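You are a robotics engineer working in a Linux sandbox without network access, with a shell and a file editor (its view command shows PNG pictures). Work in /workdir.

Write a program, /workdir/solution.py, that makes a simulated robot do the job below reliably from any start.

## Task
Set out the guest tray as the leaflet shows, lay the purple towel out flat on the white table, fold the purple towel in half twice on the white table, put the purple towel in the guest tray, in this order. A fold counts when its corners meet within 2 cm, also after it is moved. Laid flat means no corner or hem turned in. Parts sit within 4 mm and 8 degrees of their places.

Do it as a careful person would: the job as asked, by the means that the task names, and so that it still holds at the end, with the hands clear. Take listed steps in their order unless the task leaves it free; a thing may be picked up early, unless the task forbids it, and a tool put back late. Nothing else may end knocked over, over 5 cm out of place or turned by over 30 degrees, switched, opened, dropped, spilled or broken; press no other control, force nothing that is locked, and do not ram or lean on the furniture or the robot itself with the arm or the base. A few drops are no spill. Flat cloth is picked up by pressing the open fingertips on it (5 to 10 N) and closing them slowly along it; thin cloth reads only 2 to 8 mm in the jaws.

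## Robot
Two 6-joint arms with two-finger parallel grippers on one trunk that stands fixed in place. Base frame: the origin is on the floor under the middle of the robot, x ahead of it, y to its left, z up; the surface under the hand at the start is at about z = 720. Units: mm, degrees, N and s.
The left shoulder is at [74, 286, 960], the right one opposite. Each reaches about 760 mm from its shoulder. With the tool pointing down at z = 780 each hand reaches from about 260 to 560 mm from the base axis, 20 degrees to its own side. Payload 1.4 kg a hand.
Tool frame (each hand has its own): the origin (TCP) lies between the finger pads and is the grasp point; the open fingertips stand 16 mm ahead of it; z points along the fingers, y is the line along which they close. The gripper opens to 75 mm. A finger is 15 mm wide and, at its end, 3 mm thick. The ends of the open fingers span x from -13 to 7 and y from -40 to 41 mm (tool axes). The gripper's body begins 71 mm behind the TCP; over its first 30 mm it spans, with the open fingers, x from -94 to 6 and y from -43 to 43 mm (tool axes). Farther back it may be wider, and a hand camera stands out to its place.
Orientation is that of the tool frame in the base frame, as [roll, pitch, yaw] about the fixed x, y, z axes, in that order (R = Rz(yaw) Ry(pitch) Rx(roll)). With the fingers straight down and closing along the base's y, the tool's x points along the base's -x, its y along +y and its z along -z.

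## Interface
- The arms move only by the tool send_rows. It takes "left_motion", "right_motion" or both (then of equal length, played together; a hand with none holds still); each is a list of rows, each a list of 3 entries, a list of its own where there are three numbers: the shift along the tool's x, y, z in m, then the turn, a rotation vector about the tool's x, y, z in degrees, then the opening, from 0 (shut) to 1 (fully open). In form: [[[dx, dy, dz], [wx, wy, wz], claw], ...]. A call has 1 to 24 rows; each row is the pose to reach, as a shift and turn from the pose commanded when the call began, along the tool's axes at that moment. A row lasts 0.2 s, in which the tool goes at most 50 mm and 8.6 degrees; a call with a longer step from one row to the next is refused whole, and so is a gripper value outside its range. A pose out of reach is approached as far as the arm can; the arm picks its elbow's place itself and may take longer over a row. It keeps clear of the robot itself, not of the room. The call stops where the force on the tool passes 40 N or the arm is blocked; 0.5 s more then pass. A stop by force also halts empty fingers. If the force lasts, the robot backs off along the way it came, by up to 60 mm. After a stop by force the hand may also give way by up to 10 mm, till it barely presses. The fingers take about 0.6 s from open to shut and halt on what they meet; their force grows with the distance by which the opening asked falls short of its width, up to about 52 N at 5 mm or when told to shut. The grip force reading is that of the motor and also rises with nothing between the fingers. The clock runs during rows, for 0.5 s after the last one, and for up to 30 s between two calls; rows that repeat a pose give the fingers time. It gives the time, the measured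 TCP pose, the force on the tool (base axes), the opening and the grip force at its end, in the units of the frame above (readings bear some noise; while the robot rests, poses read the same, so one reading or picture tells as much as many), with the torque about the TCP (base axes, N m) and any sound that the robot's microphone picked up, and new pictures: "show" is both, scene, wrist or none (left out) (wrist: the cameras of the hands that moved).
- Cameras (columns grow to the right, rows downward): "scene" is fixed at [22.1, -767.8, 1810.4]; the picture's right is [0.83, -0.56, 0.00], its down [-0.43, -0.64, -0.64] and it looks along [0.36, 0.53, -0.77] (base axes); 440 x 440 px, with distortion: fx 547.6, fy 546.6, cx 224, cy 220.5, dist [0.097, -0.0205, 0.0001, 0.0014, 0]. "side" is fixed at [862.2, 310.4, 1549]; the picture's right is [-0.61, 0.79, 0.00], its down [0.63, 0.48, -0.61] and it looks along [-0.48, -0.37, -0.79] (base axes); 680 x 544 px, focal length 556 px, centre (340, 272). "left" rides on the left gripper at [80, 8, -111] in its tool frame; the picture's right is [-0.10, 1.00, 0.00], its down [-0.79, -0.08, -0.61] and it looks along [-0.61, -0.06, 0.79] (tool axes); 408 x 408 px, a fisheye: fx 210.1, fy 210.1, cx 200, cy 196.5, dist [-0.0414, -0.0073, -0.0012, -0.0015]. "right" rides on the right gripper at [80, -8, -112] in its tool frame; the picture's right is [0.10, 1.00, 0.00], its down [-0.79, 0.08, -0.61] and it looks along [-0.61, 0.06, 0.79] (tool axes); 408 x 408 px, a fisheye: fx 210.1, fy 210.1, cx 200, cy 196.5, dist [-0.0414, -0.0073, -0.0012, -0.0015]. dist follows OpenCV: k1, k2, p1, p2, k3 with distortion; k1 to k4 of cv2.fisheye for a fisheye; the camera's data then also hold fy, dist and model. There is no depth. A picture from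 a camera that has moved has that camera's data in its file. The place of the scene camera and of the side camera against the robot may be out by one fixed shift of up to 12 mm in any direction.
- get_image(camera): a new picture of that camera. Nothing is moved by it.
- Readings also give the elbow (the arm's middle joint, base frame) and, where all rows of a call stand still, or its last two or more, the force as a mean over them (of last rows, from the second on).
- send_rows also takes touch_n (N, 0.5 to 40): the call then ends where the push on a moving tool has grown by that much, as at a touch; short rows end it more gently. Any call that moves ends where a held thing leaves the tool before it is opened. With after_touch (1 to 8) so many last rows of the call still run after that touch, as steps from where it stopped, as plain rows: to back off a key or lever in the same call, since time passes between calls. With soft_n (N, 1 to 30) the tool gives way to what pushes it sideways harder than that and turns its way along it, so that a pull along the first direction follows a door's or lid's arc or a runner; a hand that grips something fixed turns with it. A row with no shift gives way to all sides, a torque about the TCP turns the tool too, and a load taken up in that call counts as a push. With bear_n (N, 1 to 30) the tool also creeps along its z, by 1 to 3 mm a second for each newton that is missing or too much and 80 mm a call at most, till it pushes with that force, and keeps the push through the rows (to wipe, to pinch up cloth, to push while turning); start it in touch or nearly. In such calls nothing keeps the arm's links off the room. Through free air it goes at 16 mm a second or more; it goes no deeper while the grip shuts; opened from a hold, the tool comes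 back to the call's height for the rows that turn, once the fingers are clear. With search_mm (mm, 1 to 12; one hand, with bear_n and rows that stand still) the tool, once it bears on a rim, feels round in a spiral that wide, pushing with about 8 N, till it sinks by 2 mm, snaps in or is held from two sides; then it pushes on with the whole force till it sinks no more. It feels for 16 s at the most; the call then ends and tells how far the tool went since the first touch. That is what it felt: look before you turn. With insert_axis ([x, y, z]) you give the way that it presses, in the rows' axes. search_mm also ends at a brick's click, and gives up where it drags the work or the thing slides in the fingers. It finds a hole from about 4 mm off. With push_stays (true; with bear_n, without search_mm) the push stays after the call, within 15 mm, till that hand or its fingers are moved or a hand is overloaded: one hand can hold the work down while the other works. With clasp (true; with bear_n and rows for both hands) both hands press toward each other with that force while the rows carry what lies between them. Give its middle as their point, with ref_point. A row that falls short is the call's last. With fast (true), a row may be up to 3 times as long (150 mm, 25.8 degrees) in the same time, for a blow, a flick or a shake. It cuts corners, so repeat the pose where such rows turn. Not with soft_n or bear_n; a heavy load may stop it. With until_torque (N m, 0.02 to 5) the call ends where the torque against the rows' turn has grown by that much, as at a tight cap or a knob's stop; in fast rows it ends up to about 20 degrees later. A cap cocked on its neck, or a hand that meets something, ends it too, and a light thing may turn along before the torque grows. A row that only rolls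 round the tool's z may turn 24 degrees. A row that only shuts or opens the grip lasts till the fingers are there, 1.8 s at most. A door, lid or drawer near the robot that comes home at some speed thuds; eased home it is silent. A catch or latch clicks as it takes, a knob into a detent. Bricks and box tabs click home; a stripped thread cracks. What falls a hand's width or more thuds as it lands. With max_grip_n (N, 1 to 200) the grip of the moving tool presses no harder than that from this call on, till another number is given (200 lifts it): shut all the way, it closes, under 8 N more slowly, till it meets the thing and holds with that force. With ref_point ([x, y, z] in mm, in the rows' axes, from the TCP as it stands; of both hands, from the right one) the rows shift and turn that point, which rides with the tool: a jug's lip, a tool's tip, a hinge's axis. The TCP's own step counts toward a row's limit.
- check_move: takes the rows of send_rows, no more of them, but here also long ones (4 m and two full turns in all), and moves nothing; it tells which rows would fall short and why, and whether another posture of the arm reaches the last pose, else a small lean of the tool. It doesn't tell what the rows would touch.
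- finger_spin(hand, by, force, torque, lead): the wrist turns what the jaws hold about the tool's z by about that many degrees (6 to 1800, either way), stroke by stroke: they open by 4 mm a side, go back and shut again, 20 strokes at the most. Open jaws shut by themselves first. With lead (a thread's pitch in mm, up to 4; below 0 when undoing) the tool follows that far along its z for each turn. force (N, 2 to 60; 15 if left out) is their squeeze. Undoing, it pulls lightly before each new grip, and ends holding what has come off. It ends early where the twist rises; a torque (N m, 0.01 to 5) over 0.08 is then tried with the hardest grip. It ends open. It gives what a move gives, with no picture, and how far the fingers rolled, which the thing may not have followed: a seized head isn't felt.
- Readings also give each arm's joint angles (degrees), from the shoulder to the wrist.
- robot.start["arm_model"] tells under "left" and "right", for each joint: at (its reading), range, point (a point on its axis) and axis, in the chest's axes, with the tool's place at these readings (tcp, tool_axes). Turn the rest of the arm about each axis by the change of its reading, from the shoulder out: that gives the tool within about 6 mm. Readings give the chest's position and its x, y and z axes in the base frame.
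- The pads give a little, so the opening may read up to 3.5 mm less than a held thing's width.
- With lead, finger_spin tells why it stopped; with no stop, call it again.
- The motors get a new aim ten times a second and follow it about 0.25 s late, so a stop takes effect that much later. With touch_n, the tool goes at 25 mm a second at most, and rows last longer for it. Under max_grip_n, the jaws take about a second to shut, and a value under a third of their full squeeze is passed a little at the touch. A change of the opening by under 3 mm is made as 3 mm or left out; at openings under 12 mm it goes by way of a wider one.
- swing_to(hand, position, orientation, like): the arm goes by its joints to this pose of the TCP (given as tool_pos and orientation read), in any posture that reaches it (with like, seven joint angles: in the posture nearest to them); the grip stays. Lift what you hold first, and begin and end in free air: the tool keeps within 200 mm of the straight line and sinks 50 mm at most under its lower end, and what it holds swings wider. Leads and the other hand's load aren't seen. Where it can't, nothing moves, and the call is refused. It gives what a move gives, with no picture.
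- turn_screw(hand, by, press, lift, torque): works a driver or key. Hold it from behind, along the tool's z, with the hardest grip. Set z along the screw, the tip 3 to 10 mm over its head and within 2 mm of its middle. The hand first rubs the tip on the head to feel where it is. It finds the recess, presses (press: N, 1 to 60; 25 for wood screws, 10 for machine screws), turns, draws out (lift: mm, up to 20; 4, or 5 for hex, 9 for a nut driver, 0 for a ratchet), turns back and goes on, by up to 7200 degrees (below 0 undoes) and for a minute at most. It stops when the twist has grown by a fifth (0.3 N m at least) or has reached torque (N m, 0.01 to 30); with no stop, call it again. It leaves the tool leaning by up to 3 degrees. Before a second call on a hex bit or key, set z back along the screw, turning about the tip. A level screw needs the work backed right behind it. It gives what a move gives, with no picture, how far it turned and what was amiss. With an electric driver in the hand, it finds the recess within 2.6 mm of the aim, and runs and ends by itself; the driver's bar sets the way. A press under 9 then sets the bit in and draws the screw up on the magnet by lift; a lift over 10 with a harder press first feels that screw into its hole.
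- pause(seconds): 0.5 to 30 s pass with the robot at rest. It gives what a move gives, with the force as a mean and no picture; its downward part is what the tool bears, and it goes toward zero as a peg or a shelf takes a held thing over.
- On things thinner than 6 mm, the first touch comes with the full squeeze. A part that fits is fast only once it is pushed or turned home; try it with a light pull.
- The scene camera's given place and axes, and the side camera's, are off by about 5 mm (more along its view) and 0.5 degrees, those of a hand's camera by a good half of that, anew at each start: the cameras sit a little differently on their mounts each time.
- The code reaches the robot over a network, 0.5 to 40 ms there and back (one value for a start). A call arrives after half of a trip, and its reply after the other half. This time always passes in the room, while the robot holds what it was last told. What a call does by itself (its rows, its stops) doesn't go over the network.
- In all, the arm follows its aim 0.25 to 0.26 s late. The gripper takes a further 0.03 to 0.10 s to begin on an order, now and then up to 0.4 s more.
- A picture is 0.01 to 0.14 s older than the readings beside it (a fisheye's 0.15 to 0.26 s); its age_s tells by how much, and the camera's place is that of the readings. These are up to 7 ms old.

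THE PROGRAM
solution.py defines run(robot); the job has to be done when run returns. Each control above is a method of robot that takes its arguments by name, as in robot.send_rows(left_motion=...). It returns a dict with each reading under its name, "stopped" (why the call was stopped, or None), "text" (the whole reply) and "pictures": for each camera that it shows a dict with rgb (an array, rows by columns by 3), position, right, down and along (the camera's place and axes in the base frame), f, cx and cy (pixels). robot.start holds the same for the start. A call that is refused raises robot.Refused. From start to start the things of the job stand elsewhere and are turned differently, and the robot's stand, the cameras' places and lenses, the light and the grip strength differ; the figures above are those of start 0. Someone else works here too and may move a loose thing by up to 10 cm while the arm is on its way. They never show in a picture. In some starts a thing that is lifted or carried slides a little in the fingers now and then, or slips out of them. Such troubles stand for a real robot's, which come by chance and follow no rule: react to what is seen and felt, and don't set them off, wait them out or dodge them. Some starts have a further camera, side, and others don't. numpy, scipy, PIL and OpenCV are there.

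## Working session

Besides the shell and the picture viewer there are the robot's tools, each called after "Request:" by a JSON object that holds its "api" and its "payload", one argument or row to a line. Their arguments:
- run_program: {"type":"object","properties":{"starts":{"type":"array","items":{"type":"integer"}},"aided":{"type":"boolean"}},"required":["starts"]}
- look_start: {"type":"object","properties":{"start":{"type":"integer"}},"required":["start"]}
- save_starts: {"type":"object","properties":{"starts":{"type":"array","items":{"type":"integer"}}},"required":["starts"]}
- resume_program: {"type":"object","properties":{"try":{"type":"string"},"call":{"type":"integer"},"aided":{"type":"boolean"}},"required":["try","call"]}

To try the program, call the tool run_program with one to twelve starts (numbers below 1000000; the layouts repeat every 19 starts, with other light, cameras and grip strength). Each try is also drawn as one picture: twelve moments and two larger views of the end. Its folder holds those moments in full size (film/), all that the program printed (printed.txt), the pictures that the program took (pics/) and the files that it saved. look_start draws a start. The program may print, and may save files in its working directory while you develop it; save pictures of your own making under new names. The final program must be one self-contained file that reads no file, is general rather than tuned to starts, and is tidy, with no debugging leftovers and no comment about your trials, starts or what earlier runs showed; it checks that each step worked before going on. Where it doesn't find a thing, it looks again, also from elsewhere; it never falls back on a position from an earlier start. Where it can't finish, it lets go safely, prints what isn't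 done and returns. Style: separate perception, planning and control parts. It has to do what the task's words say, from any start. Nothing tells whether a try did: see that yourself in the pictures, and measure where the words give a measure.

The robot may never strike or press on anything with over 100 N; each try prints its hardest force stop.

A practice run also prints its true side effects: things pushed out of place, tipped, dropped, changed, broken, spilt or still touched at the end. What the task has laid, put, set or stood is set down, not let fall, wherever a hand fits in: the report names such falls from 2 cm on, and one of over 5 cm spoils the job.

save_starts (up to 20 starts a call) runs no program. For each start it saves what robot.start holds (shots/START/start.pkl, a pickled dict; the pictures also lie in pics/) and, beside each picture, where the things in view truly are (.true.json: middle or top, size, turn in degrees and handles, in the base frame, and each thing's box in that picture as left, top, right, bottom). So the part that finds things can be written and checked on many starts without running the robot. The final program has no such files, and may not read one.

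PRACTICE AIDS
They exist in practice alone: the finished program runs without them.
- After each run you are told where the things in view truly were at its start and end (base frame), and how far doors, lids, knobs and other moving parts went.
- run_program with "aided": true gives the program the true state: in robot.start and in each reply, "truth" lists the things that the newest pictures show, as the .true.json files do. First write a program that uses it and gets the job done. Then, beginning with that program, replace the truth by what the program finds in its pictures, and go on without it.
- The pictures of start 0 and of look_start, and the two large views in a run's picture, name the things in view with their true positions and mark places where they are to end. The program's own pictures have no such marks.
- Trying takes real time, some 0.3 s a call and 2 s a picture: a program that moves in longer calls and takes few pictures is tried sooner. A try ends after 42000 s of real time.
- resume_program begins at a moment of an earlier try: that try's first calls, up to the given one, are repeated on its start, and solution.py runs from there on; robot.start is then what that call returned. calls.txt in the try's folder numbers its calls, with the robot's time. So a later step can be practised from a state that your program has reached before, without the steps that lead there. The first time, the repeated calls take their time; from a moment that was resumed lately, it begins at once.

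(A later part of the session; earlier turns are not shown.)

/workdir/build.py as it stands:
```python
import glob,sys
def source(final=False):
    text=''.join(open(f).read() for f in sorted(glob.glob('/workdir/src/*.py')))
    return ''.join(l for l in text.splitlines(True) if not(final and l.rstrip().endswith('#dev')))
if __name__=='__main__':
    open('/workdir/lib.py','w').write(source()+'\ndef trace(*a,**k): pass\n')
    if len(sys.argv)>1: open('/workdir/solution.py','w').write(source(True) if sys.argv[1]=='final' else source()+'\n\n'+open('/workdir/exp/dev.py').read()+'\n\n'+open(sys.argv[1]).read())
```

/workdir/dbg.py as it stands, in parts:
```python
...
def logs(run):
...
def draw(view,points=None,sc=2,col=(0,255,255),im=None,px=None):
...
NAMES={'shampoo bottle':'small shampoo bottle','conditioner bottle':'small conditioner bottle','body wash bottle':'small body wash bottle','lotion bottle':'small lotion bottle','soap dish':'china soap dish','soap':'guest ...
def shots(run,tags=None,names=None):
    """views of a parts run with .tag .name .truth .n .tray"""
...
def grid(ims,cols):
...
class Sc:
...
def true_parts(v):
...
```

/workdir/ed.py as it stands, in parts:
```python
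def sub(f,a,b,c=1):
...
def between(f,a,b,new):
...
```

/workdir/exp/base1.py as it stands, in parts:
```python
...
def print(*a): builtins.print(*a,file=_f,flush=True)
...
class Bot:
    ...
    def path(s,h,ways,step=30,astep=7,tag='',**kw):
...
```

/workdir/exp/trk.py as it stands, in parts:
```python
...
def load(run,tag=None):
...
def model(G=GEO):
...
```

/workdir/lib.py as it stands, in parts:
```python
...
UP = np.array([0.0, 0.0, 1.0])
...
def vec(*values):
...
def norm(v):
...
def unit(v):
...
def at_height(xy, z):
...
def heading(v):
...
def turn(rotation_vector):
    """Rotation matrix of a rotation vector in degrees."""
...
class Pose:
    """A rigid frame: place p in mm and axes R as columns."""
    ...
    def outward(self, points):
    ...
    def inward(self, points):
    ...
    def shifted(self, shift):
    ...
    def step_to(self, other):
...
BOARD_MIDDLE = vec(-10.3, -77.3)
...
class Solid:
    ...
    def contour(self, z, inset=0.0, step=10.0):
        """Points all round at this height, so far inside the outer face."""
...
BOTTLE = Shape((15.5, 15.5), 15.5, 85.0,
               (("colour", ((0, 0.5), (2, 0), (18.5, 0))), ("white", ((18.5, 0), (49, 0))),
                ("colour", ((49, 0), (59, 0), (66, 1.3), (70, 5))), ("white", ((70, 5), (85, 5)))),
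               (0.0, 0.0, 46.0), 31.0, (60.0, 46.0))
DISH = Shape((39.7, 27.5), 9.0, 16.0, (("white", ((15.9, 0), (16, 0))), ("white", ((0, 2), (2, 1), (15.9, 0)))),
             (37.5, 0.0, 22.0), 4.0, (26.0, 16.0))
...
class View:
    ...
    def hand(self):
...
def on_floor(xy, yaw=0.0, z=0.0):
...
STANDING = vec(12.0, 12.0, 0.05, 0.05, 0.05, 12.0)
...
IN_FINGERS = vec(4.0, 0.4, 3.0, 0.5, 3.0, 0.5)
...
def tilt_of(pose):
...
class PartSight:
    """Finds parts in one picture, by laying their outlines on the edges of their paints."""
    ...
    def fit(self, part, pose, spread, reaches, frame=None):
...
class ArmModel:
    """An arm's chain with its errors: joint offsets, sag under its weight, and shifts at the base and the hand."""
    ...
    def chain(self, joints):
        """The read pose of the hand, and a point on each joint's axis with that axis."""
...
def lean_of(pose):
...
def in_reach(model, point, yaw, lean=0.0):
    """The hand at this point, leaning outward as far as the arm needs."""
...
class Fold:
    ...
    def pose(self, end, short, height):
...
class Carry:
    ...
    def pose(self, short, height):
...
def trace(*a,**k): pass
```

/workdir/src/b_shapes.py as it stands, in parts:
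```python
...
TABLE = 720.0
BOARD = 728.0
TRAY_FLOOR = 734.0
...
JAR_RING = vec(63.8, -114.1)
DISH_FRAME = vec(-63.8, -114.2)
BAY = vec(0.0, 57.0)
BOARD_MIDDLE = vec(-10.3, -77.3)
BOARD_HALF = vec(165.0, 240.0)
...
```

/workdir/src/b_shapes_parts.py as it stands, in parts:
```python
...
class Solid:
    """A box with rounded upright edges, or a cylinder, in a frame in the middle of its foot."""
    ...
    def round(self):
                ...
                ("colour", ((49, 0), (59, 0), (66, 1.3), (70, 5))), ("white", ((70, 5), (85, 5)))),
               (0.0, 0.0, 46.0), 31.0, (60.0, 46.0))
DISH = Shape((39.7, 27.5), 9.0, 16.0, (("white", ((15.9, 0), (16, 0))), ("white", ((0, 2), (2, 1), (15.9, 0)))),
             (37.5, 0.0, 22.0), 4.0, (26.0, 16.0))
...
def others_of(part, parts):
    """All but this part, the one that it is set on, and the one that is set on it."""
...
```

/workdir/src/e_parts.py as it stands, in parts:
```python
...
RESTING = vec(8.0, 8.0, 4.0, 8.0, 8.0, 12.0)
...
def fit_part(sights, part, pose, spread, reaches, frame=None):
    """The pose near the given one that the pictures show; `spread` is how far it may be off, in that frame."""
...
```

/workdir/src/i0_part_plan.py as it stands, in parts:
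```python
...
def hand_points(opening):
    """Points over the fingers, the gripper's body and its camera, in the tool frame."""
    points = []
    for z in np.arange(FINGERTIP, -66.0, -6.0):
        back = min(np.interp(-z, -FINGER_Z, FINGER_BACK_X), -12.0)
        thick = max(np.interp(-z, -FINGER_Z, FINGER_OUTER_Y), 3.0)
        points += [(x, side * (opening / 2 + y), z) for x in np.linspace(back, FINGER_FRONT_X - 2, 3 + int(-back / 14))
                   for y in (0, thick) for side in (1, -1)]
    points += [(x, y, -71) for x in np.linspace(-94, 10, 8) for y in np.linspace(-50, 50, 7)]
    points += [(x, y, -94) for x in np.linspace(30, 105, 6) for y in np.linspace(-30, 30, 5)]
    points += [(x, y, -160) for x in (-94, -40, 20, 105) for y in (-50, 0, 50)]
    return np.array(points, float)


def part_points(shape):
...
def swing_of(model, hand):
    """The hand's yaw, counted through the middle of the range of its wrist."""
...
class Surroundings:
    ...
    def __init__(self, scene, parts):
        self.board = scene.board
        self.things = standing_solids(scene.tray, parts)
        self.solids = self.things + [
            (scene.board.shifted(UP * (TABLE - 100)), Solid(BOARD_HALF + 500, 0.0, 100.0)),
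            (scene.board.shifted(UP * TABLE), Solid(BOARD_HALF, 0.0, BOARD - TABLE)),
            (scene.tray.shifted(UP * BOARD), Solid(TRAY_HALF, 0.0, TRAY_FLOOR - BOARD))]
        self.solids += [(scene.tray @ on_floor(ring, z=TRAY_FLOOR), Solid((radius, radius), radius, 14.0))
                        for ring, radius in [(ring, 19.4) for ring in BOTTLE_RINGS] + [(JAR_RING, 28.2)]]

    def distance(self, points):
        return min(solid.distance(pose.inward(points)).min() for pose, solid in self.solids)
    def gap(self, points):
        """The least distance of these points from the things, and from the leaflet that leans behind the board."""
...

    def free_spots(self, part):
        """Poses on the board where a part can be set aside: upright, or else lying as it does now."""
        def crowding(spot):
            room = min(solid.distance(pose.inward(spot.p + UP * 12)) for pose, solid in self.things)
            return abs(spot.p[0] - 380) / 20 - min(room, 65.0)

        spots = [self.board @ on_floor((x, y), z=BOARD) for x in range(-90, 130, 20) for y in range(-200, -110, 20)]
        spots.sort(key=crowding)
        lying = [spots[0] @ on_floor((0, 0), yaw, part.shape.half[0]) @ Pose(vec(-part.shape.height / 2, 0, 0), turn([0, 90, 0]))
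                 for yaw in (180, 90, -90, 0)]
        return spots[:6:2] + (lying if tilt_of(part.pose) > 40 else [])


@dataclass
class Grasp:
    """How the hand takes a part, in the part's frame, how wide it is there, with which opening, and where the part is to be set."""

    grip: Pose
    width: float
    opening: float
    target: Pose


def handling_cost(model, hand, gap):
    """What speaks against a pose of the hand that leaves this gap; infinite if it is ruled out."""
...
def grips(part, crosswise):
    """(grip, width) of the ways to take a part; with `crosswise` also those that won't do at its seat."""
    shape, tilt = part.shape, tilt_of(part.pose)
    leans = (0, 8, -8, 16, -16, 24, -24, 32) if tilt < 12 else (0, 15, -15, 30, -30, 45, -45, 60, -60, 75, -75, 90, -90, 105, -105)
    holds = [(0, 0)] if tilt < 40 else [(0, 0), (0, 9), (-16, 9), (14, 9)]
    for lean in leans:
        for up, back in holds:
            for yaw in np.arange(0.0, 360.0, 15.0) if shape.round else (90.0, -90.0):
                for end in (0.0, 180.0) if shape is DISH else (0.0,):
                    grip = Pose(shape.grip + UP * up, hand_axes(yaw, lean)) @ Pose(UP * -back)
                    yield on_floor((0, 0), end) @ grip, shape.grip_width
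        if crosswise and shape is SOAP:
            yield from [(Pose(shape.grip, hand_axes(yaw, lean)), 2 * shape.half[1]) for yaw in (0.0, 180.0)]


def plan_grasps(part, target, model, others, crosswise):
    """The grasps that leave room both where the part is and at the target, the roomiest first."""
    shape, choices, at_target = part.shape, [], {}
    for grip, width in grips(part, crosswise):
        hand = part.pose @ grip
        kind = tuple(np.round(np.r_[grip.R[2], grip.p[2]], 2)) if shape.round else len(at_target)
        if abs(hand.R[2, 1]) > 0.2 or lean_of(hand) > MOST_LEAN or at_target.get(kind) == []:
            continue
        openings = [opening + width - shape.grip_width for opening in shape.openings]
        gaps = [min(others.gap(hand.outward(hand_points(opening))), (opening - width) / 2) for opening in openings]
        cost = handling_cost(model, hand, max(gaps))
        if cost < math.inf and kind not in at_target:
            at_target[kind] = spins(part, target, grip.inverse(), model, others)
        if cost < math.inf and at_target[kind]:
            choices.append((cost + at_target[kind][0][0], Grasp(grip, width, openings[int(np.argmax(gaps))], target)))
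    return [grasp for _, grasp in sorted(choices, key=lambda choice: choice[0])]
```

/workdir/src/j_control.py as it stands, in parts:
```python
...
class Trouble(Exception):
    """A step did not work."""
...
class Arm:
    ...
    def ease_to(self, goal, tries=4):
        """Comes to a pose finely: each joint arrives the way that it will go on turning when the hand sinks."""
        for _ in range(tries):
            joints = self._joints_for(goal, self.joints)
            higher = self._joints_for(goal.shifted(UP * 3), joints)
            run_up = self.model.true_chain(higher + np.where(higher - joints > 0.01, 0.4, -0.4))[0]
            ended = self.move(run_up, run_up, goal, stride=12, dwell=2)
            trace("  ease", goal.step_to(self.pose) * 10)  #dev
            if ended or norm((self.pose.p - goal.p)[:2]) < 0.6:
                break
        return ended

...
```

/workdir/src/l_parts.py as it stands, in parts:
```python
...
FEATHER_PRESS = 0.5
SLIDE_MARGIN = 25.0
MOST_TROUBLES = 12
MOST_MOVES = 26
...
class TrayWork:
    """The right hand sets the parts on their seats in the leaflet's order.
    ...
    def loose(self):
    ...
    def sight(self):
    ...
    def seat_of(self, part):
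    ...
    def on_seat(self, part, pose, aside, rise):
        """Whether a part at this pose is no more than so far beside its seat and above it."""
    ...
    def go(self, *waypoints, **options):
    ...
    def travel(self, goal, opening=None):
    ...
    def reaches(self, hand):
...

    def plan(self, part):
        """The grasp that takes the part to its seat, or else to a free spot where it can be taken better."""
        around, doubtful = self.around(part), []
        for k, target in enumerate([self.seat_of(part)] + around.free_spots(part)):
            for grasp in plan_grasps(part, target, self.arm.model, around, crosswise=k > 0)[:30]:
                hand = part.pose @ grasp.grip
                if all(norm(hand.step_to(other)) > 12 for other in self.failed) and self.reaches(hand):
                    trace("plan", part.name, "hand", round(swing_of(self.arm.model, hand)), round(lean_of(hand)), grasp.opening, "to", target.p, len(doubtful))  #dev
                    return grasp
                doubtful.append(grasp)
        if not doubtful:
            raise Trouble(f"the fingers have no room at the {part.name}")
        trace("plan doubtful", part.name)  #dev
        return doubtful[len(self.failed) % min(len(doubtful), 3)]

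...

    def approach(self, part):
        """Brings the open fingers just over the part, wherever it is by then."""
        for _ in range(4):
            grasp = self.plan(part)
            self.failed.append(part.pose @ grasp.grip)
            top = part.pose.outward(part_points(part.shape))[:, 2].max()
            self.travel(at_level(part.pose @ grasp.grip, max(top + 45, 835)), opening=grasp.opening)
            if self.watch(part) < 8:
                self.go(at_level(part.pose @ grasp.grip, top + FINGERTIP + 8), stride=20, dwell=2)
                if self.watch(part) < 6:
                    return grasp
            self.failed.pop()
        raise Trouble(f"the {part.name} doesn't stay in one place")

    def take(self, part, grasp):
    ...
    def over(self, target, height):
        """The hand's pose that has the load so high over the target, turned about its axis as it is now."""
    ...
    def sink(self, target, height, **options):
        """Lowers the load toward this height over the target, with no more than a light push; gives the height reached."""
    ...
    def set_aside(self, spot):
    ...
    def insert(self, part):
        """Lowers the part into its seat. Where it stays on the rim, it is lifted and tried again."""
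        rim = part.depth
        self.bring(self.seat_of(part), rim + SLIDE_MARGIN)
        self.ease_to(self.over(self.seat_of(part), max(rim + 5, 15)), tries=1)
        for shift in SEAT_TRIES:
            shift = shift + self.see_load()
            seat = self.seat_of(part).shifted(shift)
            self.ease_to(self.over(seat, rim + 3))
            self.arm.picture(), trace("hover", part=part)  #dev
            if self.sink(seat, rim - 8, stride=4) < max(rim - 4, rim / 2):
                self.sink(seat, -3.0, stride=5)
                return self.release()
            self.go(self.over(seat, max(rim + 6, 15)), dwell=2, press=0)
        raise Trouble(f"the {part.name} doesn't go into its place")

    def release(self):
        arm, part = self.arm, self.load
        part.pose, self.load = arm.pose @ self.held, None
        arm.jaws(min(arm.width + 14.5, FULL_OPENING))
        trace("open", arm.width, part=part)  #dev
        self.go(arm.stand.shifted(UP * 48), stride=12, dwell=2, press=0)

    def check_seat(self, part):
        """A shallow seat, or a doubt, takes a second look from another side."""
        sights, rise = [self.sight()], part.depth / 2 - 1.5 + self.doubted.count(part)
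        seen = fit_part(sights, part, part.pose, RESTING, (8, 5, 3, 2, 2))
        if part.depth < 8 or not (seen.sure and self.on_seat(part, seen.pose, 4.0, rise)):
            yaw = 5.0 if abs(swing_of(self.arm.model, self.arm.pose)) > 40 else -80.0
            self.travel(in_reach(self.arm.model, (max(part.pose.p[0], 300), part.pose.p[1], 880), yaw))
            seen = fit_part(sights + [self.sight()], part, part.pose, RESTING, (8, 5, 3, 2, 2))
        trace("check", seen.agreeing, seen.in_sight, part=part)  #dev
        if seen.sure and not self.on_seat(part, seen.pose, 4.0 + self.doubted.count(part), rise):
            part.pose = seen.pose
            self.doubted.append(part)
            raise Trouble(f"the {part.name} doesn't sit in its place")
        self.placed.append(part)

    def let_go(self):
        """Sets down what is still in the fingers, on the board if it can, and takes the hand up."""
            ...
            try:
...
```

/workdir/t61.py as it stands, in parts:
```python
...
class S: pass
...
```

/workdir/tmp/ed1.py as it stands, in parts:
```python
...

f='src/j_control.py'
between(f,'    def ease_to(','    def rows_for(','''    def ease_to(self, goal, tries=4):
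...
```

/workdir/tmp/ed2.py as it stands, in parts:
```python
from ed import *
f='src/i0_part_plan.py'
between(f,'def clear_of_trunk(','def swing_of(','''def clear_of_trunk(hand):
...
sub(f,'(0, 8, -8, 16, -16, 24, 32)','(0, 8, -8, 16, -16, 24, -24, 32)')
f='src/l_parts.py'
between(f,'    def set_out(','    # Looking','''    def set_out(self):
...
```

View /workdir/tmp/a.png

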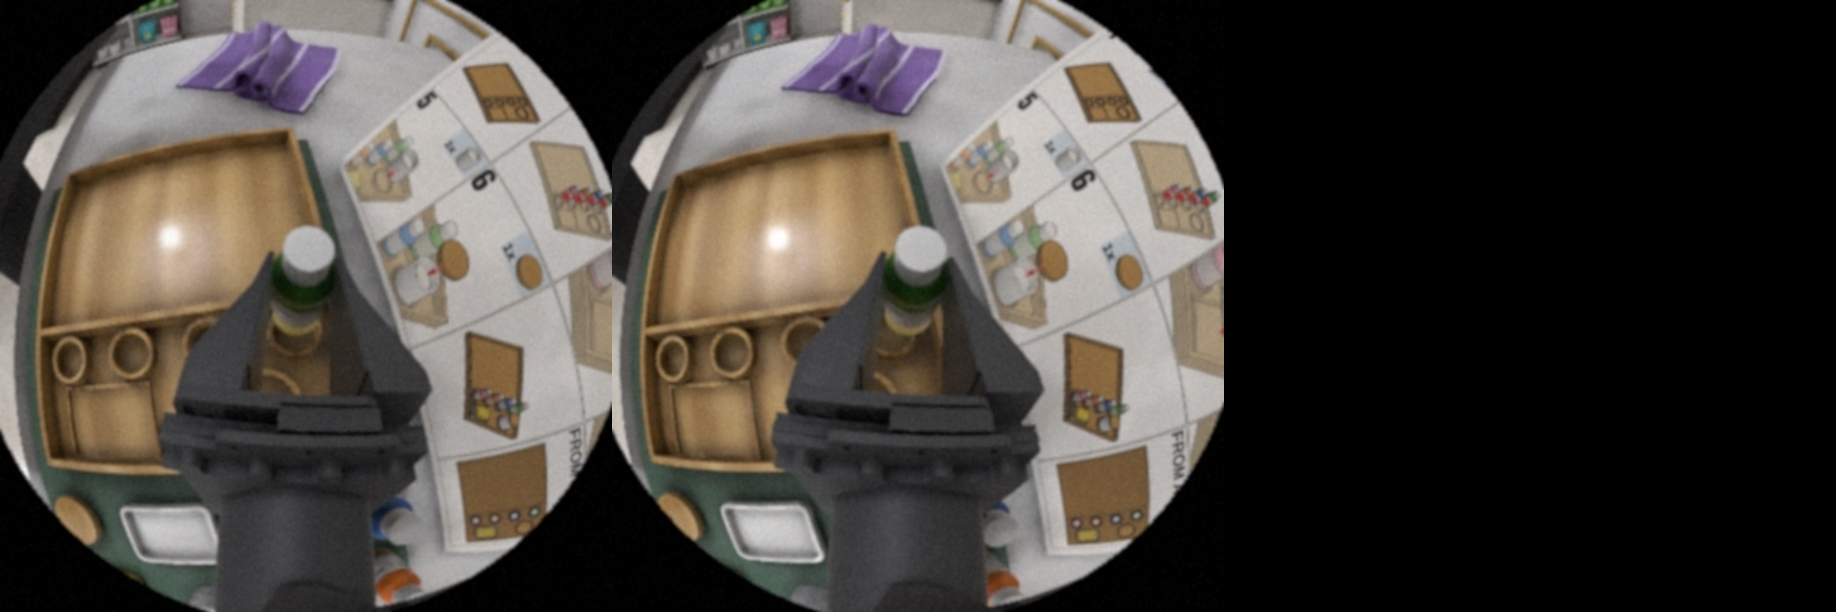

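```bash
cd /workdir && cat t82.py; cat dry.py | head -60; cat ed.py
```

```text
from dbg import *
import lib,os
fn='tmp/dish_views.pkl'
if not os.path.exists(fn):
    V=[]
    for d in sorted(glob.glob('runs/02[78]_start*')):
        vs=[v for v in shots(d[5:],('watch','see_load','check_seat'),('soap dish',)) if v.truth[NAMES['soap dish']]['tilt']<=2][:8]
        V+=vs
    pickle.dump(V,open(fn,'wb'))
V=pickle.load(open(fn,'rb'));print(len(V))
M={'old':(("white", ((0, 2), (2, 1), (16, 0))),),
   'rim+foot':(("white", ((14.5, 0), (16, 0))),("white", ((0, 2), (2, 1), (14.5, 0)))),
   'rim+foot2':(("white", ((15.9, 0), (16, 0))),("white", ((0, 2), (2, 1), (15.9, 0)))),
   'rim':(("white", ((14.5, 0), (16, 0))),),}
rng=np.random.default_rng(0);S=[]
for v in V:
    parts=true_parts(v);S.append((v,parts,PartSight(v,Sc(v),parts),parts[4].pose,rng.normal(size=2)*2))
for name,pieces in M.items():
    shape=replace(DISH,pieces=pieces);E={}
    for v,parts,ps,true,j in S:
        p=parts[4];p.shape=shape;st=true.shifted(at_height(j,0))
        s={'watch':lambda:ps.fit(p,st,STANDING,(8,5,3,2,2)),'see_load':lambda:ps.fit(p,true.shifted(v.hand.R[:,0]*j[0]),IN_FINGERS,(7,5,3,2,2),v.hand),'check_seat':lambda:ps.fit(p,st,RESTING,(8,5,3,2,2))}[v.tag]()
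        E.setdefault(v.tag,[]).append(np.r_[s.pose.outward(UP*8)-true.outward(UP*8),tilt_of(s.pose),100*s.agreeing/max(s.in_sight,1)])
    for t,e in E.items(): e=np.array(e);print(name.ljust(10),t.ljust(10),len(e),'mean',e.mean(0),'sd',e.std(0),'max',np.abs(e).max(0)[:4],'minshare',e[:,4].min().round())
"""kinematic dry run: python dry.py start [start...]"""
import sys,os,json,glob,pickle,runpy
from lib import *
class Refused(Exception): pass
class Fake:
    Refused=Refused;fake=True
    def __init__(s,k):
        s.start=pickle.load(open(f'/workdir/shots/{k%19}/start.pkl','rb'));T={}
        for f in glob.glob(f'/workdir/shots/{k%19}/pics/*.true.json'):
            for t in json.load(open(f))['things']: T[t['name']]=t
        s.start['truth']=list(T.values());s.start['stopped']=None;s.r={k:v for k,v in s.start.items() if k!='truth'};s.m={h:ArmModel(s.start,h) for h in('left','right')}
    def send_rows(s,**kw):
        r=dict(s.r);n=0
        for h in s.m:
            rows=kw.get(h+'_motion')
            if not rows: continue
            n=len(rows);assert n<=24
            p0=read_pose(r,h);last=Pose();q=s.m[h].joints_of(r,h)
            for d,w,g in rows:
                P=Pose(np.array(d)*1000,turn(w));st=last.step_to(P);assert norm(st[:3])<50 and norm(st[3:])<8.6,st;last=P
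                qq=q;q=s.m[h].solve(p0@P,q,s.m[h].chain);assert q is not None,(h,qq,(p0@P).p,d);lim=s.m[h].limits
                if (q<lim[:,0]+2).any() or (q>lim[:,1]-2).any(): s.limit(h,q,(p0@P).p)
            P=p0@P;r[h+'_tool_pos']=P.p;r[h+'_orientation']=Rotation.from_matrix(P.R).as_euler('xyz',degrees=True);r[h+'_joint angles']=np.insert(q,2,0);r[h+'_gripper_width']=max(g*75,15.)
        r['clock']+=n*.2+.5;s.r=r;return r
    def limit(s,h,q,p):
        if s.r['clock']!=getattr(s,'lc',-1) and getattr(s,'nl',0)<3: print('   LIMIT',round(s.r['clock']),h,q.round(),p.round());s.nl=getattr(s,'nl',0)+1
        s.lc=s.r['clock']
    def check_move(s,**kw): return {'text':''}
    def pause(s,seconds): return s.r
    def get_image(s,camera): return {'pictures':{camera:s.start['pictures'][camera]}}
for k in map(int,sys.argv[1:]):
    d=f'/workdir/tmp/dry_start{k}';os.makedirs(d,exist_ok=True);os.chdir(d);print('=====',k)
    runpy.run_path('/workdir/solution.py')['run'](Fake(k))
def sub(f,a,b,c=1):
    f='/workdir/'+f;s=open(f).read();assert s.count(a)>=1,(f,a);open(f,'w').write(s.replace(a,b) if c==0 else s.replace(a,b,c))
def between(f,a,b,new):
    f='/workdir/'+f;s=open(f).read();i=s.index(a);j=s.index(b,i) if b else len(s);open(f,'w').write(s[:i]+new+s[j:])
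```

```bash
cd /workdir && cat > t89.py <<'E'
from dbg import *
import lib,os
fn='tmp/dish_views2.pkl'
if not os.path.exists(fn):
    V=pickle.load(open('tmp/dish_views.pkl','rb'))
    for d in sorted(glob.glob('runs/030_start*')):
        V+=[v for v in shots(d[5:],('watch','see_load'),('soap dish',)) if v.truth[NAMES['soap dish']]['tilt']<=1][:9]
    pickle.dump(V,open(fn,'wb'))
V=pickle.load(open(fn,'rb'));print(len(V))
M={f'in{i} {f}':(("white", ((15.9, i), (16, i))),("white", ((0, 2+f), (2, 1+f), (15.9, i)))) for i,f in((0,0),(.4,0),(.7,0),(.4,.7),(0,1),(.4,-.8))}
rng=np.random.default_rng(0);S=[]
for v in V:
    if v.tag=='check_seat': continue
    parts=true_parts(v);S.append((v,parts,PartSight(v,Sc(v),parts),parts[4].pose,rng.normal(size=2)*1.5))
for name,pieces in M.items():
    shape=replace(DISH,pieces=pieces);E={}
    for v,parts,ps,true,j in S:
        p=parts[4];p.shape=shape;st=true.shifted(at_height(j,0))
        s={'watch':lambda:ps.fit(p,st,STANDING,(8,5,3,2,2)),'see_load':lambda:ps.fit(p,true.shifted(v.hand.R[:,0]*j[0]),IN_FINGERS,(7,5,3,2,2),v.hand)}[v.tag]()
        E.setdefault(v.tag+('' if v.tag=='watch' else 'H' if true.p[2]>757 else 'L'),[]).append(np.r_[s.pose.outward(UP*8)-true.outward(UP*8),tilt_of(s.pose),100*s.agreeing/max(s.in_sight,1)])
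    for t,e in E.items(): e=np.array(e);print(name.ljust(10),t.ljust(10),len(e),'med',np.median(e,0),'sd',e.std(0))
E
python t89.py
```

```text
177
in0 0      watch      72 med [-0.2 -0.5 -0.   0.  80.5] sd [0.8 0.5 0.  0.  8.1]
in0 0      see_loadH  32 med [ 0.1 -1.2 -0.4  0.5 81.2] sd [0.2 1.  1.1 1.1 6.3]
in0 0      see_loadL  48 med [-0.  -1.5 -0.8  0.6 74.2] sd [0.1 1.  1.1 0.6 6. ]
in0.4 0    watch      72 med [-0.2 -0.5  0.   0.  79.7] sd [ 0.7  0.6  0.   0.  12.2]
in0.4 0    see_loadH  32 med [ 0.  -0.8  0.2  0.5 80.2] sd [0.1 0.8 1.  0.5 5.2]
in0.4 0    see_loadL  48 med [-0.  -1.1 -0.1  0.6 74. ] sd [0.1 1.  1.1 0.5 5.7]
in0.7 0    watch      72 med [-0.1 -0.5  0.   0.  68. ] sd [ 0.8  0.8  0.   0.  12.1]
in0.7 0    see_loadH  32 med [-0.  -0.6  0.5  1.  78.1] sd [0.1 0.8 1.  0.6 4.9]
in0.7 0    see_loadL  48 med [-0.  -0.6  0.5  0.8 73.4] sd [0.1 1.  1.1 0.6 6. ]
in0.4 0.7  watch      72 med [-0.2 -0.4  0.   0.  78.6] sd [0.8 0.7 0.  0.  9.5]
in0.4 0.7  see_loadH  32 med [ 0.1 -0.4  0.5  0.5 78.7] sd [0.2 0.8 1.  0.5 5.3]
in0.4 0.7  see_loadL  48 med [-0.  -1.  -0.1  0.6 74.1] sd [0.1 1.  1.1 0.4 6.2]
in0 1      watch      72 med [-0.2 -0.5 -0.   0.  78.7] sd [0.8 0.6 0.  0.  7.1]
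in0 1      see_loadH  32 med [ 0.1 -1.  -0.3  0.6 72.9] sd [0.2 1.1 1.1 1.2 5.3]
in0 1      see_loadL  48 med [-0.  -1.5 -0.7  0.6 75. ] sd [0.1 1.  1.2 0.6 6.8]
in0.4 -0.8 watch      72 med [-0.1 -0.6  0.   0.  77.4] sd [0.7 0.6 0.  0.  9.9]
in0.4 -0.8 see_loadH  32 med [-0.  -1.  -0.1  0.6 71.6] sd [0.1 0.9 1.1 0.5 6. ]
in0.4 -0.8 see_loadL  48 med [-0.  -1.  -0.1  0.6 72.9] sd [0.1 1.  1.1 0.4 6.3]
```

```bash
cd /workdir
python - <<'E'
from ed import *
sub('src/b_shapes_parts.py','''(("white", ((15.9, 0), (16, 0))), ("white", ((0, 2), (2, 1), (15.9, 0)))),''','''(("white", ((15.9, 0.5), (16, 0.5))), ("white", ((0, 2.7), (2, 1.7), (15.9, 0.5)))),''')
sub('src/b_shapes_parts.py','(0.0, 0.0, 46.0), 31.0, (60.0, 46.0))','(0.0, 0.0, 46.0), 31.0, (60.0, 46.0, 38.0))')
sub('src/b_shapes.py','DISH_FRAME = vec(-63.8, -114.2)\n','DISH_FRAME = vec(-63.8, -114.2)\nDISH_FRAME_HALF = vec(42.0, 30.0)\n')
f='src/i0_part_plan.py'
sub(f,'''    points += [(x, y, -160) for x in (-94, -40, 20, 105) for y in (-50, 0, 50)]
''','''    points += [(-94, y, z) for y in np.linspace(-45, 45, 5) for z in np.arange(-91, -200, -20)]
    points += [(x, y, -160) for x in (-40, 20, 105) for y in (-50, 0, 50)]
''')
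sub(f,'''        self.board = scene.board
''','''        self.board, self.tray = scene.board, scene.tray
''')
sub(f,'''[(JAR_RING, 28.2)]]
''','''[(JAR_RING, 28.2)]]
        self.solids.append((scene.tray @ on_floor(DISH_FRAME, z=TRAY_FLOOR), Solid(DISH_FRAME_HALF, 0.0, 4.0)))
''')
between(f,'    def free_spots(self, part):','@dataclass\nclass Grasp','''    def free_spots(self, part):
        """Places away from where it is now where a part can be set aside, the roomiest first."""
        def crowding(spot):
            room = min(solid.distance(pose.inward(spot.p + UP * 12)) for pose, solid in self.things)
            return abs(spot.p[0] - 380) / 20 - min(room, 100.0) + max(100 - norm(spot.p - part.pose.p), 0) * upright

        upright = tilt_of(part.pose) < 40
        spots = [self.board @ on_floor((x, y), z=BOARD) for x in range(-90, 130, 20) for y in range(-200, -110, 20)]
        spots += [self.tray @ on_floor((x, y), z=TRAY_FLOOR) for x in range(-70, 90, 35) for y in (35, 70)]
        if part.hue is not None:
            spots += [self.board @ on_floor((x, -305), z=TABLE) for x in range(-70, 90, 35)]
        return sorted(spots, key=crowding)[:9:3]

    def lying_spots(self, part, shoulder):
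        """Poses to lay a toppled part down in, its top toward the shoulder: from there the hand can stand it up."""
        lying = Pose(vec(-part.shape.height / 2, 0, part.shape.half[0]), turn([0, 90, 0]))
        spots = [Pose(spot.p) @ on_floor((0, 0), heading(shoulder - spot.p) + askew) @ lying
                 for spot in self.free_spots(part)[:2] for askew in (0, 35, -35, 70, -70)]
        return [spot for spot in spots if tilt_of(part.pose) > 40 and norm(spot.R[:, 2] - part.pose.R[:, 2]) + norm(spot.p - part.pose.p) / 100 > 0.5]


''')
sub(f,'[(0, 0), (0, 9), (-16, 9), (14, 9)]','[(0, 0), (0, 9), (-16, 9), (14, 9), (-32, 11), (0, 13)]')
sub(f,'''        cost = handling_cost(model, hand, max(gaps))
''','''        shut = others.gap(hand.outward(hand_points(width))) if max(gaps) > 1.5 else 0.0
        cost = handling_cost(model, hand, min(max(gaps), 2 * shut))
''')
sub(f,'''Grasp(grip, width, openings[int(np.argmax(gaps))], target)))''','''Grasp(grip, width, openings[int(np.argmax(gaps))], at_target[kind][0][1])))''')
sub('src/j_control.py','''            if ended or norm((self.pose.p - goal.p)[:2]) < 0.6:
''','''            if norm(self.pose.p - goal.p) > 10:
                ended = ended or "something is in its way"
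            if ended or norm((self.pose.p - goal.p)[:2]) < 0.6:
''')
f='src/l_parts.py'
between(f,'    def plan(self, part):','    def approach(self','''    def plan(self, part, aside=False):
        """The grasp that takes the part to its seat, or else to a free spot where it can be taken better."""
        around, doubtful = self.around(part), []
        spots = around.free_spots(part) + around.lying_spots(part, self.arm.model.base)
        for target in spots if aside else [self.seat_of(part)] + spots:
            for grasp in plan_grasps(part, target, self.arm.model, around, crosswise=target in spots)[:20]:
                hand = part.pose @ grasp.grip
                untried = all(norm(hand.step_to(other)) > 12 for other in self.failed)
                if untried and self.reaches(hand) and (tilt_of(part.pose) < 12 or self.reaches(grasp.target @ grasp.grip)):
                    trace("plan", part.name, "hand", round(swing_of(self.arm.model, hand)), round(lean_of(hand)), grasp.opening, "to", target.p, round(tilt_of(target)), len(doubtful))  #dev
                    return grasp
                doubtful.append(grasp)
        trace("plan doubtful", part.name, len(doubtful))  #dev
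        return doubtful[len(self.failed) % min(len(doubtful), 3)] if doubtful else None

    def make_room(self, part):
        """Sets aside the nearest thing that keeps the fingers from this part."""
        points = part.pose.outward(part_points(part.shape))
        bases = [other.base for other in self.placed]
        gaps = {other: other.shape.distance(other.pose.inward(points)).min() - other.shape.height / 4
                for other in others_of(part, self.parts) if other not in bases}
        for other in sorted(gaps, key=gaps.get):
            if gaps[other] < 40 and self.plan(other, aside=True):
                self.placed = [placed for placed in self.placed if placed is not other]
                return self.move_part(other, aside=True)
        raise Trouble(f"the fingers have no room at the {part.name}")

    def move_part(self, part, aside=False):
        grasp = self.approach(part, aside)
        if grasp is None:
            return self.make_room(part)
        self.take(part, grasp)
        self.failed.pop()
        self.go(self.arm.pose.shifted(UP * 25), stride=10)
        if norm(grasp.target.p - self.seat_of(part).p) > 5:
            self.set_aside(grasp.target)
        else:
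            self.insert(part)
            self.check_seat(part)

''')
sub(f,'''    def approach(self, part):
        """Brings the open fingers just over the part, wherever it is by then."""
        for _ in range(4):
            grasp = self.plan(part)
''','''    def approach(self, part, aside):
        """Brings the open fingers just over the part, wherever it is by then; None if they have no room there."""
        for _ in range(4):
            grasp = self.plan(part, aside)
            if grasp is None:
                return None
''')
between(f,'            if self.sink(seat, rim - 8, stride=4)','            self.go(self.over(seat, max(rim + 6','''            height = self.sink(seat, rim - 8, stride=4)
            if part.shape is DISH and height < rim - 0.5:
                if self.jiggle(seat) < 1.5:
                    return self.release()
            elif height < max(rim - 4, rim / 2):
                self.sink(seat, -3.0, stride=5)
                return self.release()
''')
sub(f,'''    def release(self):''','''    def jiggle(self, seat):
        """Slides the dish to and fro under a light push, so that a side that is still on the rim drops in."""
        goal = self.over(seat, -3.0)
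        across, back = seat.R[:, 1], seat.R[:, 0] * np.sign(seat.inward(goal.p)[0])
        strokes = [goal.shifted(shift) for shift in (4 * across, -4 * across, 0 * across, 4 * back, back) for _ in range(2)]
        self.go(*strokes, stride=3, dwell=1, press=2 * FEATHER_PRESS)
        reached = (self.arm.pose @ self.held).p - seat.p
        trace("jiggled", reached[2], reached[:2] * 10, self.arm.force)  #dev
        return reached[2]

    def release(self):''')
sub(f,'''            seat = self.seat_of(part).shifted(shift)
''','''            seat = self.seat_of(part).shifted(shift + (part.shape is DISH) * unit(part.pose.p - self.arm.pose.p) * vec(0.7, 0, 0))
''')
between(f,'        sights, rise = [self.sight()]','    def let_go','''        sights, leeway = [self.sight()], max(self.doubted.count(part) - 1, 0)

        def sits():
            level = part.shape is not DISH or tilt_of(seen.pose) < 2.3 + leeway
            return self.on_seat(part, seen.pose, 4.0 + leeway, part.depth / 2 - 1.0 + leeway) and level

        seen = fit_part(sights, part, part.pose, RESTING, (8, 5, 3, 2, 2))
        if part.depth < 8 or not (seen.sure and sits()):
            yaw = 5.0 if abs(swing_of(self.arm.model, self.arm.pose)) > 40 else -80.0
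            self.travel(in_reach(self.arm.model, (max(part.pose.p[0], 300), part.pose.p[1], 880), yaw))
            seen = fit_part(sights + [self.sight()], part, part.pose, RESTING, (8, 5, 3, 2, 2))
        trace("check", seen.agreeing, seen.in_sight, part=part)  #dev
        if seen.sure and not sits():
            part.pose = seen.pose
            self.doubted.append(part)
            raise Trouble(f"the {part.name} doesn't sit in its place")
        self.placed.append(part)

''')
E
grep -v "locate\|reach\|  seat" runs/030_start15/out.txt | tail -22 | cut -c1-170;python - <<'E'
from dbg import *
L=logs('030_start15')
for n,(name,kw,res) in enumerate(L):
    if 800<res.get('clock',0)<820 and name=='send_rows': print(n,res['clock'],len(kw['right_motion']),{k:v for k,v in kw.items() if 'motion' not in k},res['right_gripper_width'],res['right_grasp_force'],res['right_force'],res['right_tool_pos'],(res['stopped'] or '')[:50])
V=shots('030_start15',['watch']);cv2.imwrite('tmp/a.png',grid([draw(v,sc=2) for v in V[-2:]],2))
E
```

```text
#531 t=759 w=2607   load 108 166 [-5,1,422] bias [0,0,0] | err [1,-1,0] seat [0,0,19] tilt 1
#532 t=761 w=2615   ease [-26,-3,-35,0,4,-1]
#533 t=763 w=2624   ease [9,-6,-14,0,-3,-2]
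#534 t=764 w=2631   ease [1,-3,18,0,1,2]
#535 t=764 w=2632 hover | err [2,-1,1] seat [-1,0,17] tilt 1
#536 t=766 w=2640 down 5.9 [3,-1] [0,1,0]
#537 t=767 w=2647 down -0.5 [7,-2] [1,-1,3]
#538 t=768 w=2651 open 61.3 | err [1,0,0] seat [-1,0,0] tilt 0
#540 t=770 w=2657 check 118 177 | err [1,0,0] seat [-1,0,0] tilt 0
#541 t=770 w=2664 plan lid hand -33 0 62.0 to [469,-326,784] 0
#543 t=775 w=2673   watch lid [15,-17,0] | err [0,-2,0] seat [-191,-94,-56] tilt 0
#545 t=777 w=2680   watch lid [0,10,0] | err [0,-1,0] seat [-191,-94,-56] tilt 0
#550 t=783 w=2700 shut 47.5 [-19,-1,12] | err [0,-1,0] seat [-191,-94,-56] tilt 0
#555 t=788 w=2721 TROUBLE DROPPED lid at 9/12
#561 t=798 w=2747 FOUND lid [351.0, -380.0, 748.0] tilt 53 (array([ 0.5, -1.1,  2. ]), 52)
#562 t=798 w=2758 plan lid hand -83 23 72.0 to [469,-326,784] 0
#564 t=806 w=2766   watch lid [4,12,-4] | err [1,1,2] seat [-118,-54,-64] tilt 53
#566 t=807 w=2771   watch lid [3,3,2] | err [1,1,3] seat [-118,-54,-64] tilt 53
#571 t=816 w=2795 TROUBLE the lid isn't in the fingers
#577 t=828 w=2819 FOUND lid [351.0, -380.0, 748.0] tilt 53 (array([ 0.6, -1.1,  2. ]), 51)
#581 t=836 w=2838 FOUND lid [351.0, -380.0, 748.0] tilt 53 (array([ 0.5, -1.3,  2.9]), 53)
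CRASH line 2289, in run line 2329, in experiment line 1763, in set_out <run_path>.Trouble: these aren't in their places: lid 
563 805.9 12 {} 72.0 0.0 [1.1, -0.4, -0.2] [352.6, -401.1, 834.8] 
565 807.3 4 {} 72.0 0.0 [-0.2, -0.3, 1.4] [352.2, -398.5, 801.1] 
567 808.3 2 {} 72.0 0.1 [0.6, -1.0, -0.1] [348.7, -395.1, 797.6] 
568 809.3 2 {} 72.0 0.0 [0.2, 0.4, 0.0] [351.8, -395.8, 800.2] 
569 811.0 1 {'touch_n': 7.0} 72.0 0.0 [-0.7, -0.5, 0.5] [353.7, -398.3, 781.2] 
570 811.9 2 {} 72.0 0.0 [-0.4, 0.1, 1.3] [350.5, -396.0, 775.6] 
571 816.0 1 {'max_grip_n': 20.0} 0.0 39.2 [-0.1, 0.1, 0.6] [350.4, -395.1, 774.4] 
572 816.9 1 {} 12.0 0.2 [-0.1, 0.3, 0.1] [350.4, -395.1, 774.4] 
573 818.7 6 {} 12.0 0.0 [0.2, 0.6, -1.5] [349.9, -394.5, 857.1] 
```

View /workdir/tmp/a.png

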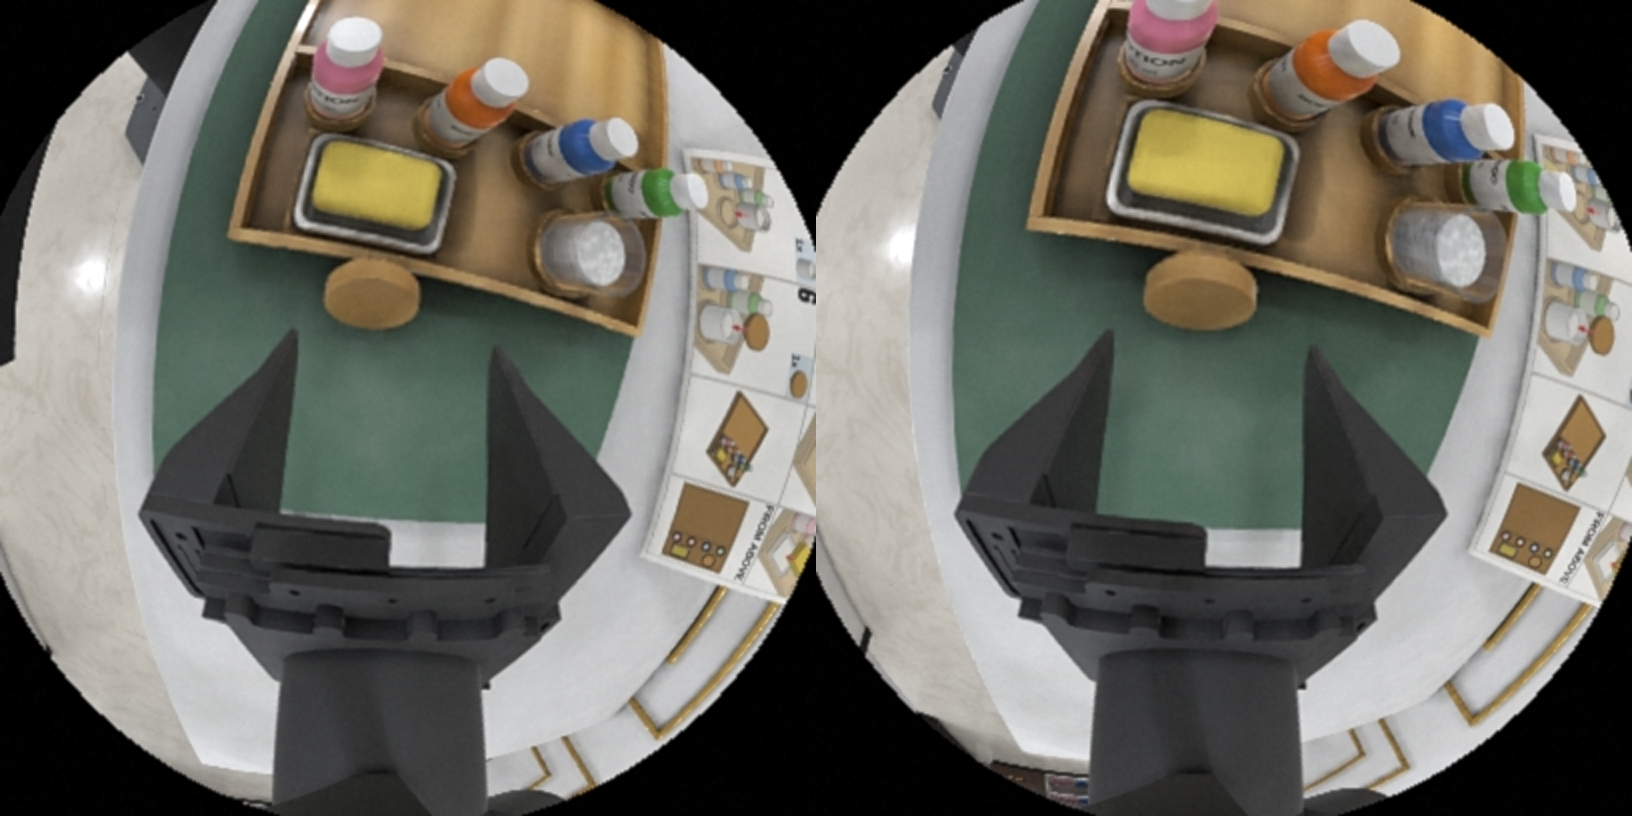

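```bash
cd /workdir && python - <<'E'
from ed import *
f='src/i0_part_plan.py'
sub(f,'''    holds = [(0, 0)] if tilt < 40 else [(0, 0), (0, 9), (-16, 9), (14, 9), (-32, 11), (0, 13)]
''','''    if shape.height < 50:
        holds = [(-9, 9)]
    else:
        holds = [(0, 0)] if tilt < 40 else [(0, 0), (0, 9), (-16, 9), (14, 9), (-32, 11), (0, 13)]
''')
sub(f,'''    """(grip, width) of the ways to take a part; with `crosswise` also those that won't do at its seat."""''','''    """(grip, width) of the ways to take a part; with `crosswise` also those that won't do at its seat.

    A hold is a point so far up from the shape's grip that lies so far ahead of the TCP.
    """''')
sub('src/l_parts.py','MOST_TROUBLES = 12','MOST_TROUBLES = 14')
E
python build.py exp/e26.py; cat > t78.py <<'E'
from dbg import *
import sys,time,json,collections,lib
lib.trace=lambda *a,**k:None
k=int(sys.argv[1]);start=pickle.load(open(f'shots/{k}/start.pkl','rb'));T={}
for f in glob.glob(f'shots/{k}/pics/*.true.json'):
    for t in json.load(open(f))['things']: T[t['name']]=t
class S: tray=on_floor(T['bamboo guest tray']['centre']);board=tray@on_floor(BOARD_MIDDLE)
class B:
    class right: model=ArmModel(start,'right')
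rng=np.random.default_rng(k);out=[]
for trial in range(int(sys.argv[2])):
    w=TrayWork(B,S);w.reaches=lambda h:True;parts=w.parts;i=rng.integers(4)
    for j,p in enumerate(parts):
        t=T[NAMES[p.name]];p.pose=S.tray@Pose(p.seat) if j<i else on_floor(t['centre'],t['yaw']+90,728)
    w.placed=parts[:i];p=parts[i];o=w.around(p);home=p.pose.p
    for _ in range(200):
        c=home[:2]+(S.tray.outward(p.seat)-home)[:2]*rng.random()**2+rng.normal(0,40,2);yaw=rng.uniform(-180,180)
        for z in np.arange(735.5,772,1):
            P=on_floor(c,yaw,z)@Pose(vec(-42.5,0,0),turn([0,90,0]))
            if o.distance(P.outward(np.vstack([BOTTLE.contour(h,step=30) for h in range(0,70,6)])))>-.3: break
        else: continue
        break
    p.pose=P;t0=time.process_time();chain=[]
    def move(part,aside=False):
        g=w.plan(part,aside)
        if g is None: chain.append('room');return w.make_room(part)
        seat=norm(g.target.p-w.seat_of(part).p)<5
        chain.append(f"{part.name[:4]}{'S' if seat else 'L' if tilt_of(g.target)>40 else 'U'}{lean_of(part.pose@g.grip):.0f}/{lean_of(g.target@g.grip):.0f}");part.pose=g.target
        if seat: w.placed.append(part)
    w.move_part=move
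    try:
        while p not in w.placed and len(chain)<9: move(w.loose[0])
    except Trouble: chain.append('NONE')
    print(k,f'{i} {S.board.inward(at_height(c,z)).astype(int).tolist()} y{yaw:.0f}',*chain,f'{time.process_time()-t0:.0f}s',flush=True)
E
(timeout 500 python t78.py 0 10 & timeout 500 python t78.py 6 10; wait)
```

```text
6 1 [22, -114, 759] y63 condL0/0 condS30/60 4s
6 2 [144, -112, 743] y-161 bodyS30/60 1s
0 3 [84, -111, 743] y113 lotiL0/0 lotiS30/60 6s
6 3 [27, -159, 759] y103 lotiS45/45 2s
0 2 [-26, -9, 763] y129 bodyS45/45 2s
6 3 [120, -73, 769] y-24 lotiL0/0 lotiS45/45 6s
0 2 [22, -104, 759] y15 bodyL0/0 bodyS45/45 7s
6 2 [96, -225, 743] y93 bodyL0/0 bodyS30/60 6s
0 0 [100, -64, 769] y-42 shamL0/0 shamS45/45 7s
6 2 [153, -139, 743] y-30 bodyL15/15 bodyL0/0 bodyS30/60 10s
6 3 [32, -53, 769] y-81 lotiS45/45 2s
0 1 [27, 19, 769] y68 condL0/0 condS45/45 10s
6 3 [-81, 11, 763] y137 lotiU45/45 lotiS0/0 4s
6 1 [50, -24, 763] y-158 condS45/45 1s
6 0 [121, -40, 769] y-126 shamS30/60 1s
0 3 [40, -82, 769] y9 lotiL0/0 lotiS45/45 9s
0 1 [108, -60, 769] y-51 condL0/0 condS45/45 8s
0 1 [165, -25, 769] y-58 condL0/0 condS30/60 4s
0 3 [4, 64, 765] y-150 lotiL0/0 lotiS30/60 4s
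0 1 [85, -75, 769] y136 condS45/45 1s
```

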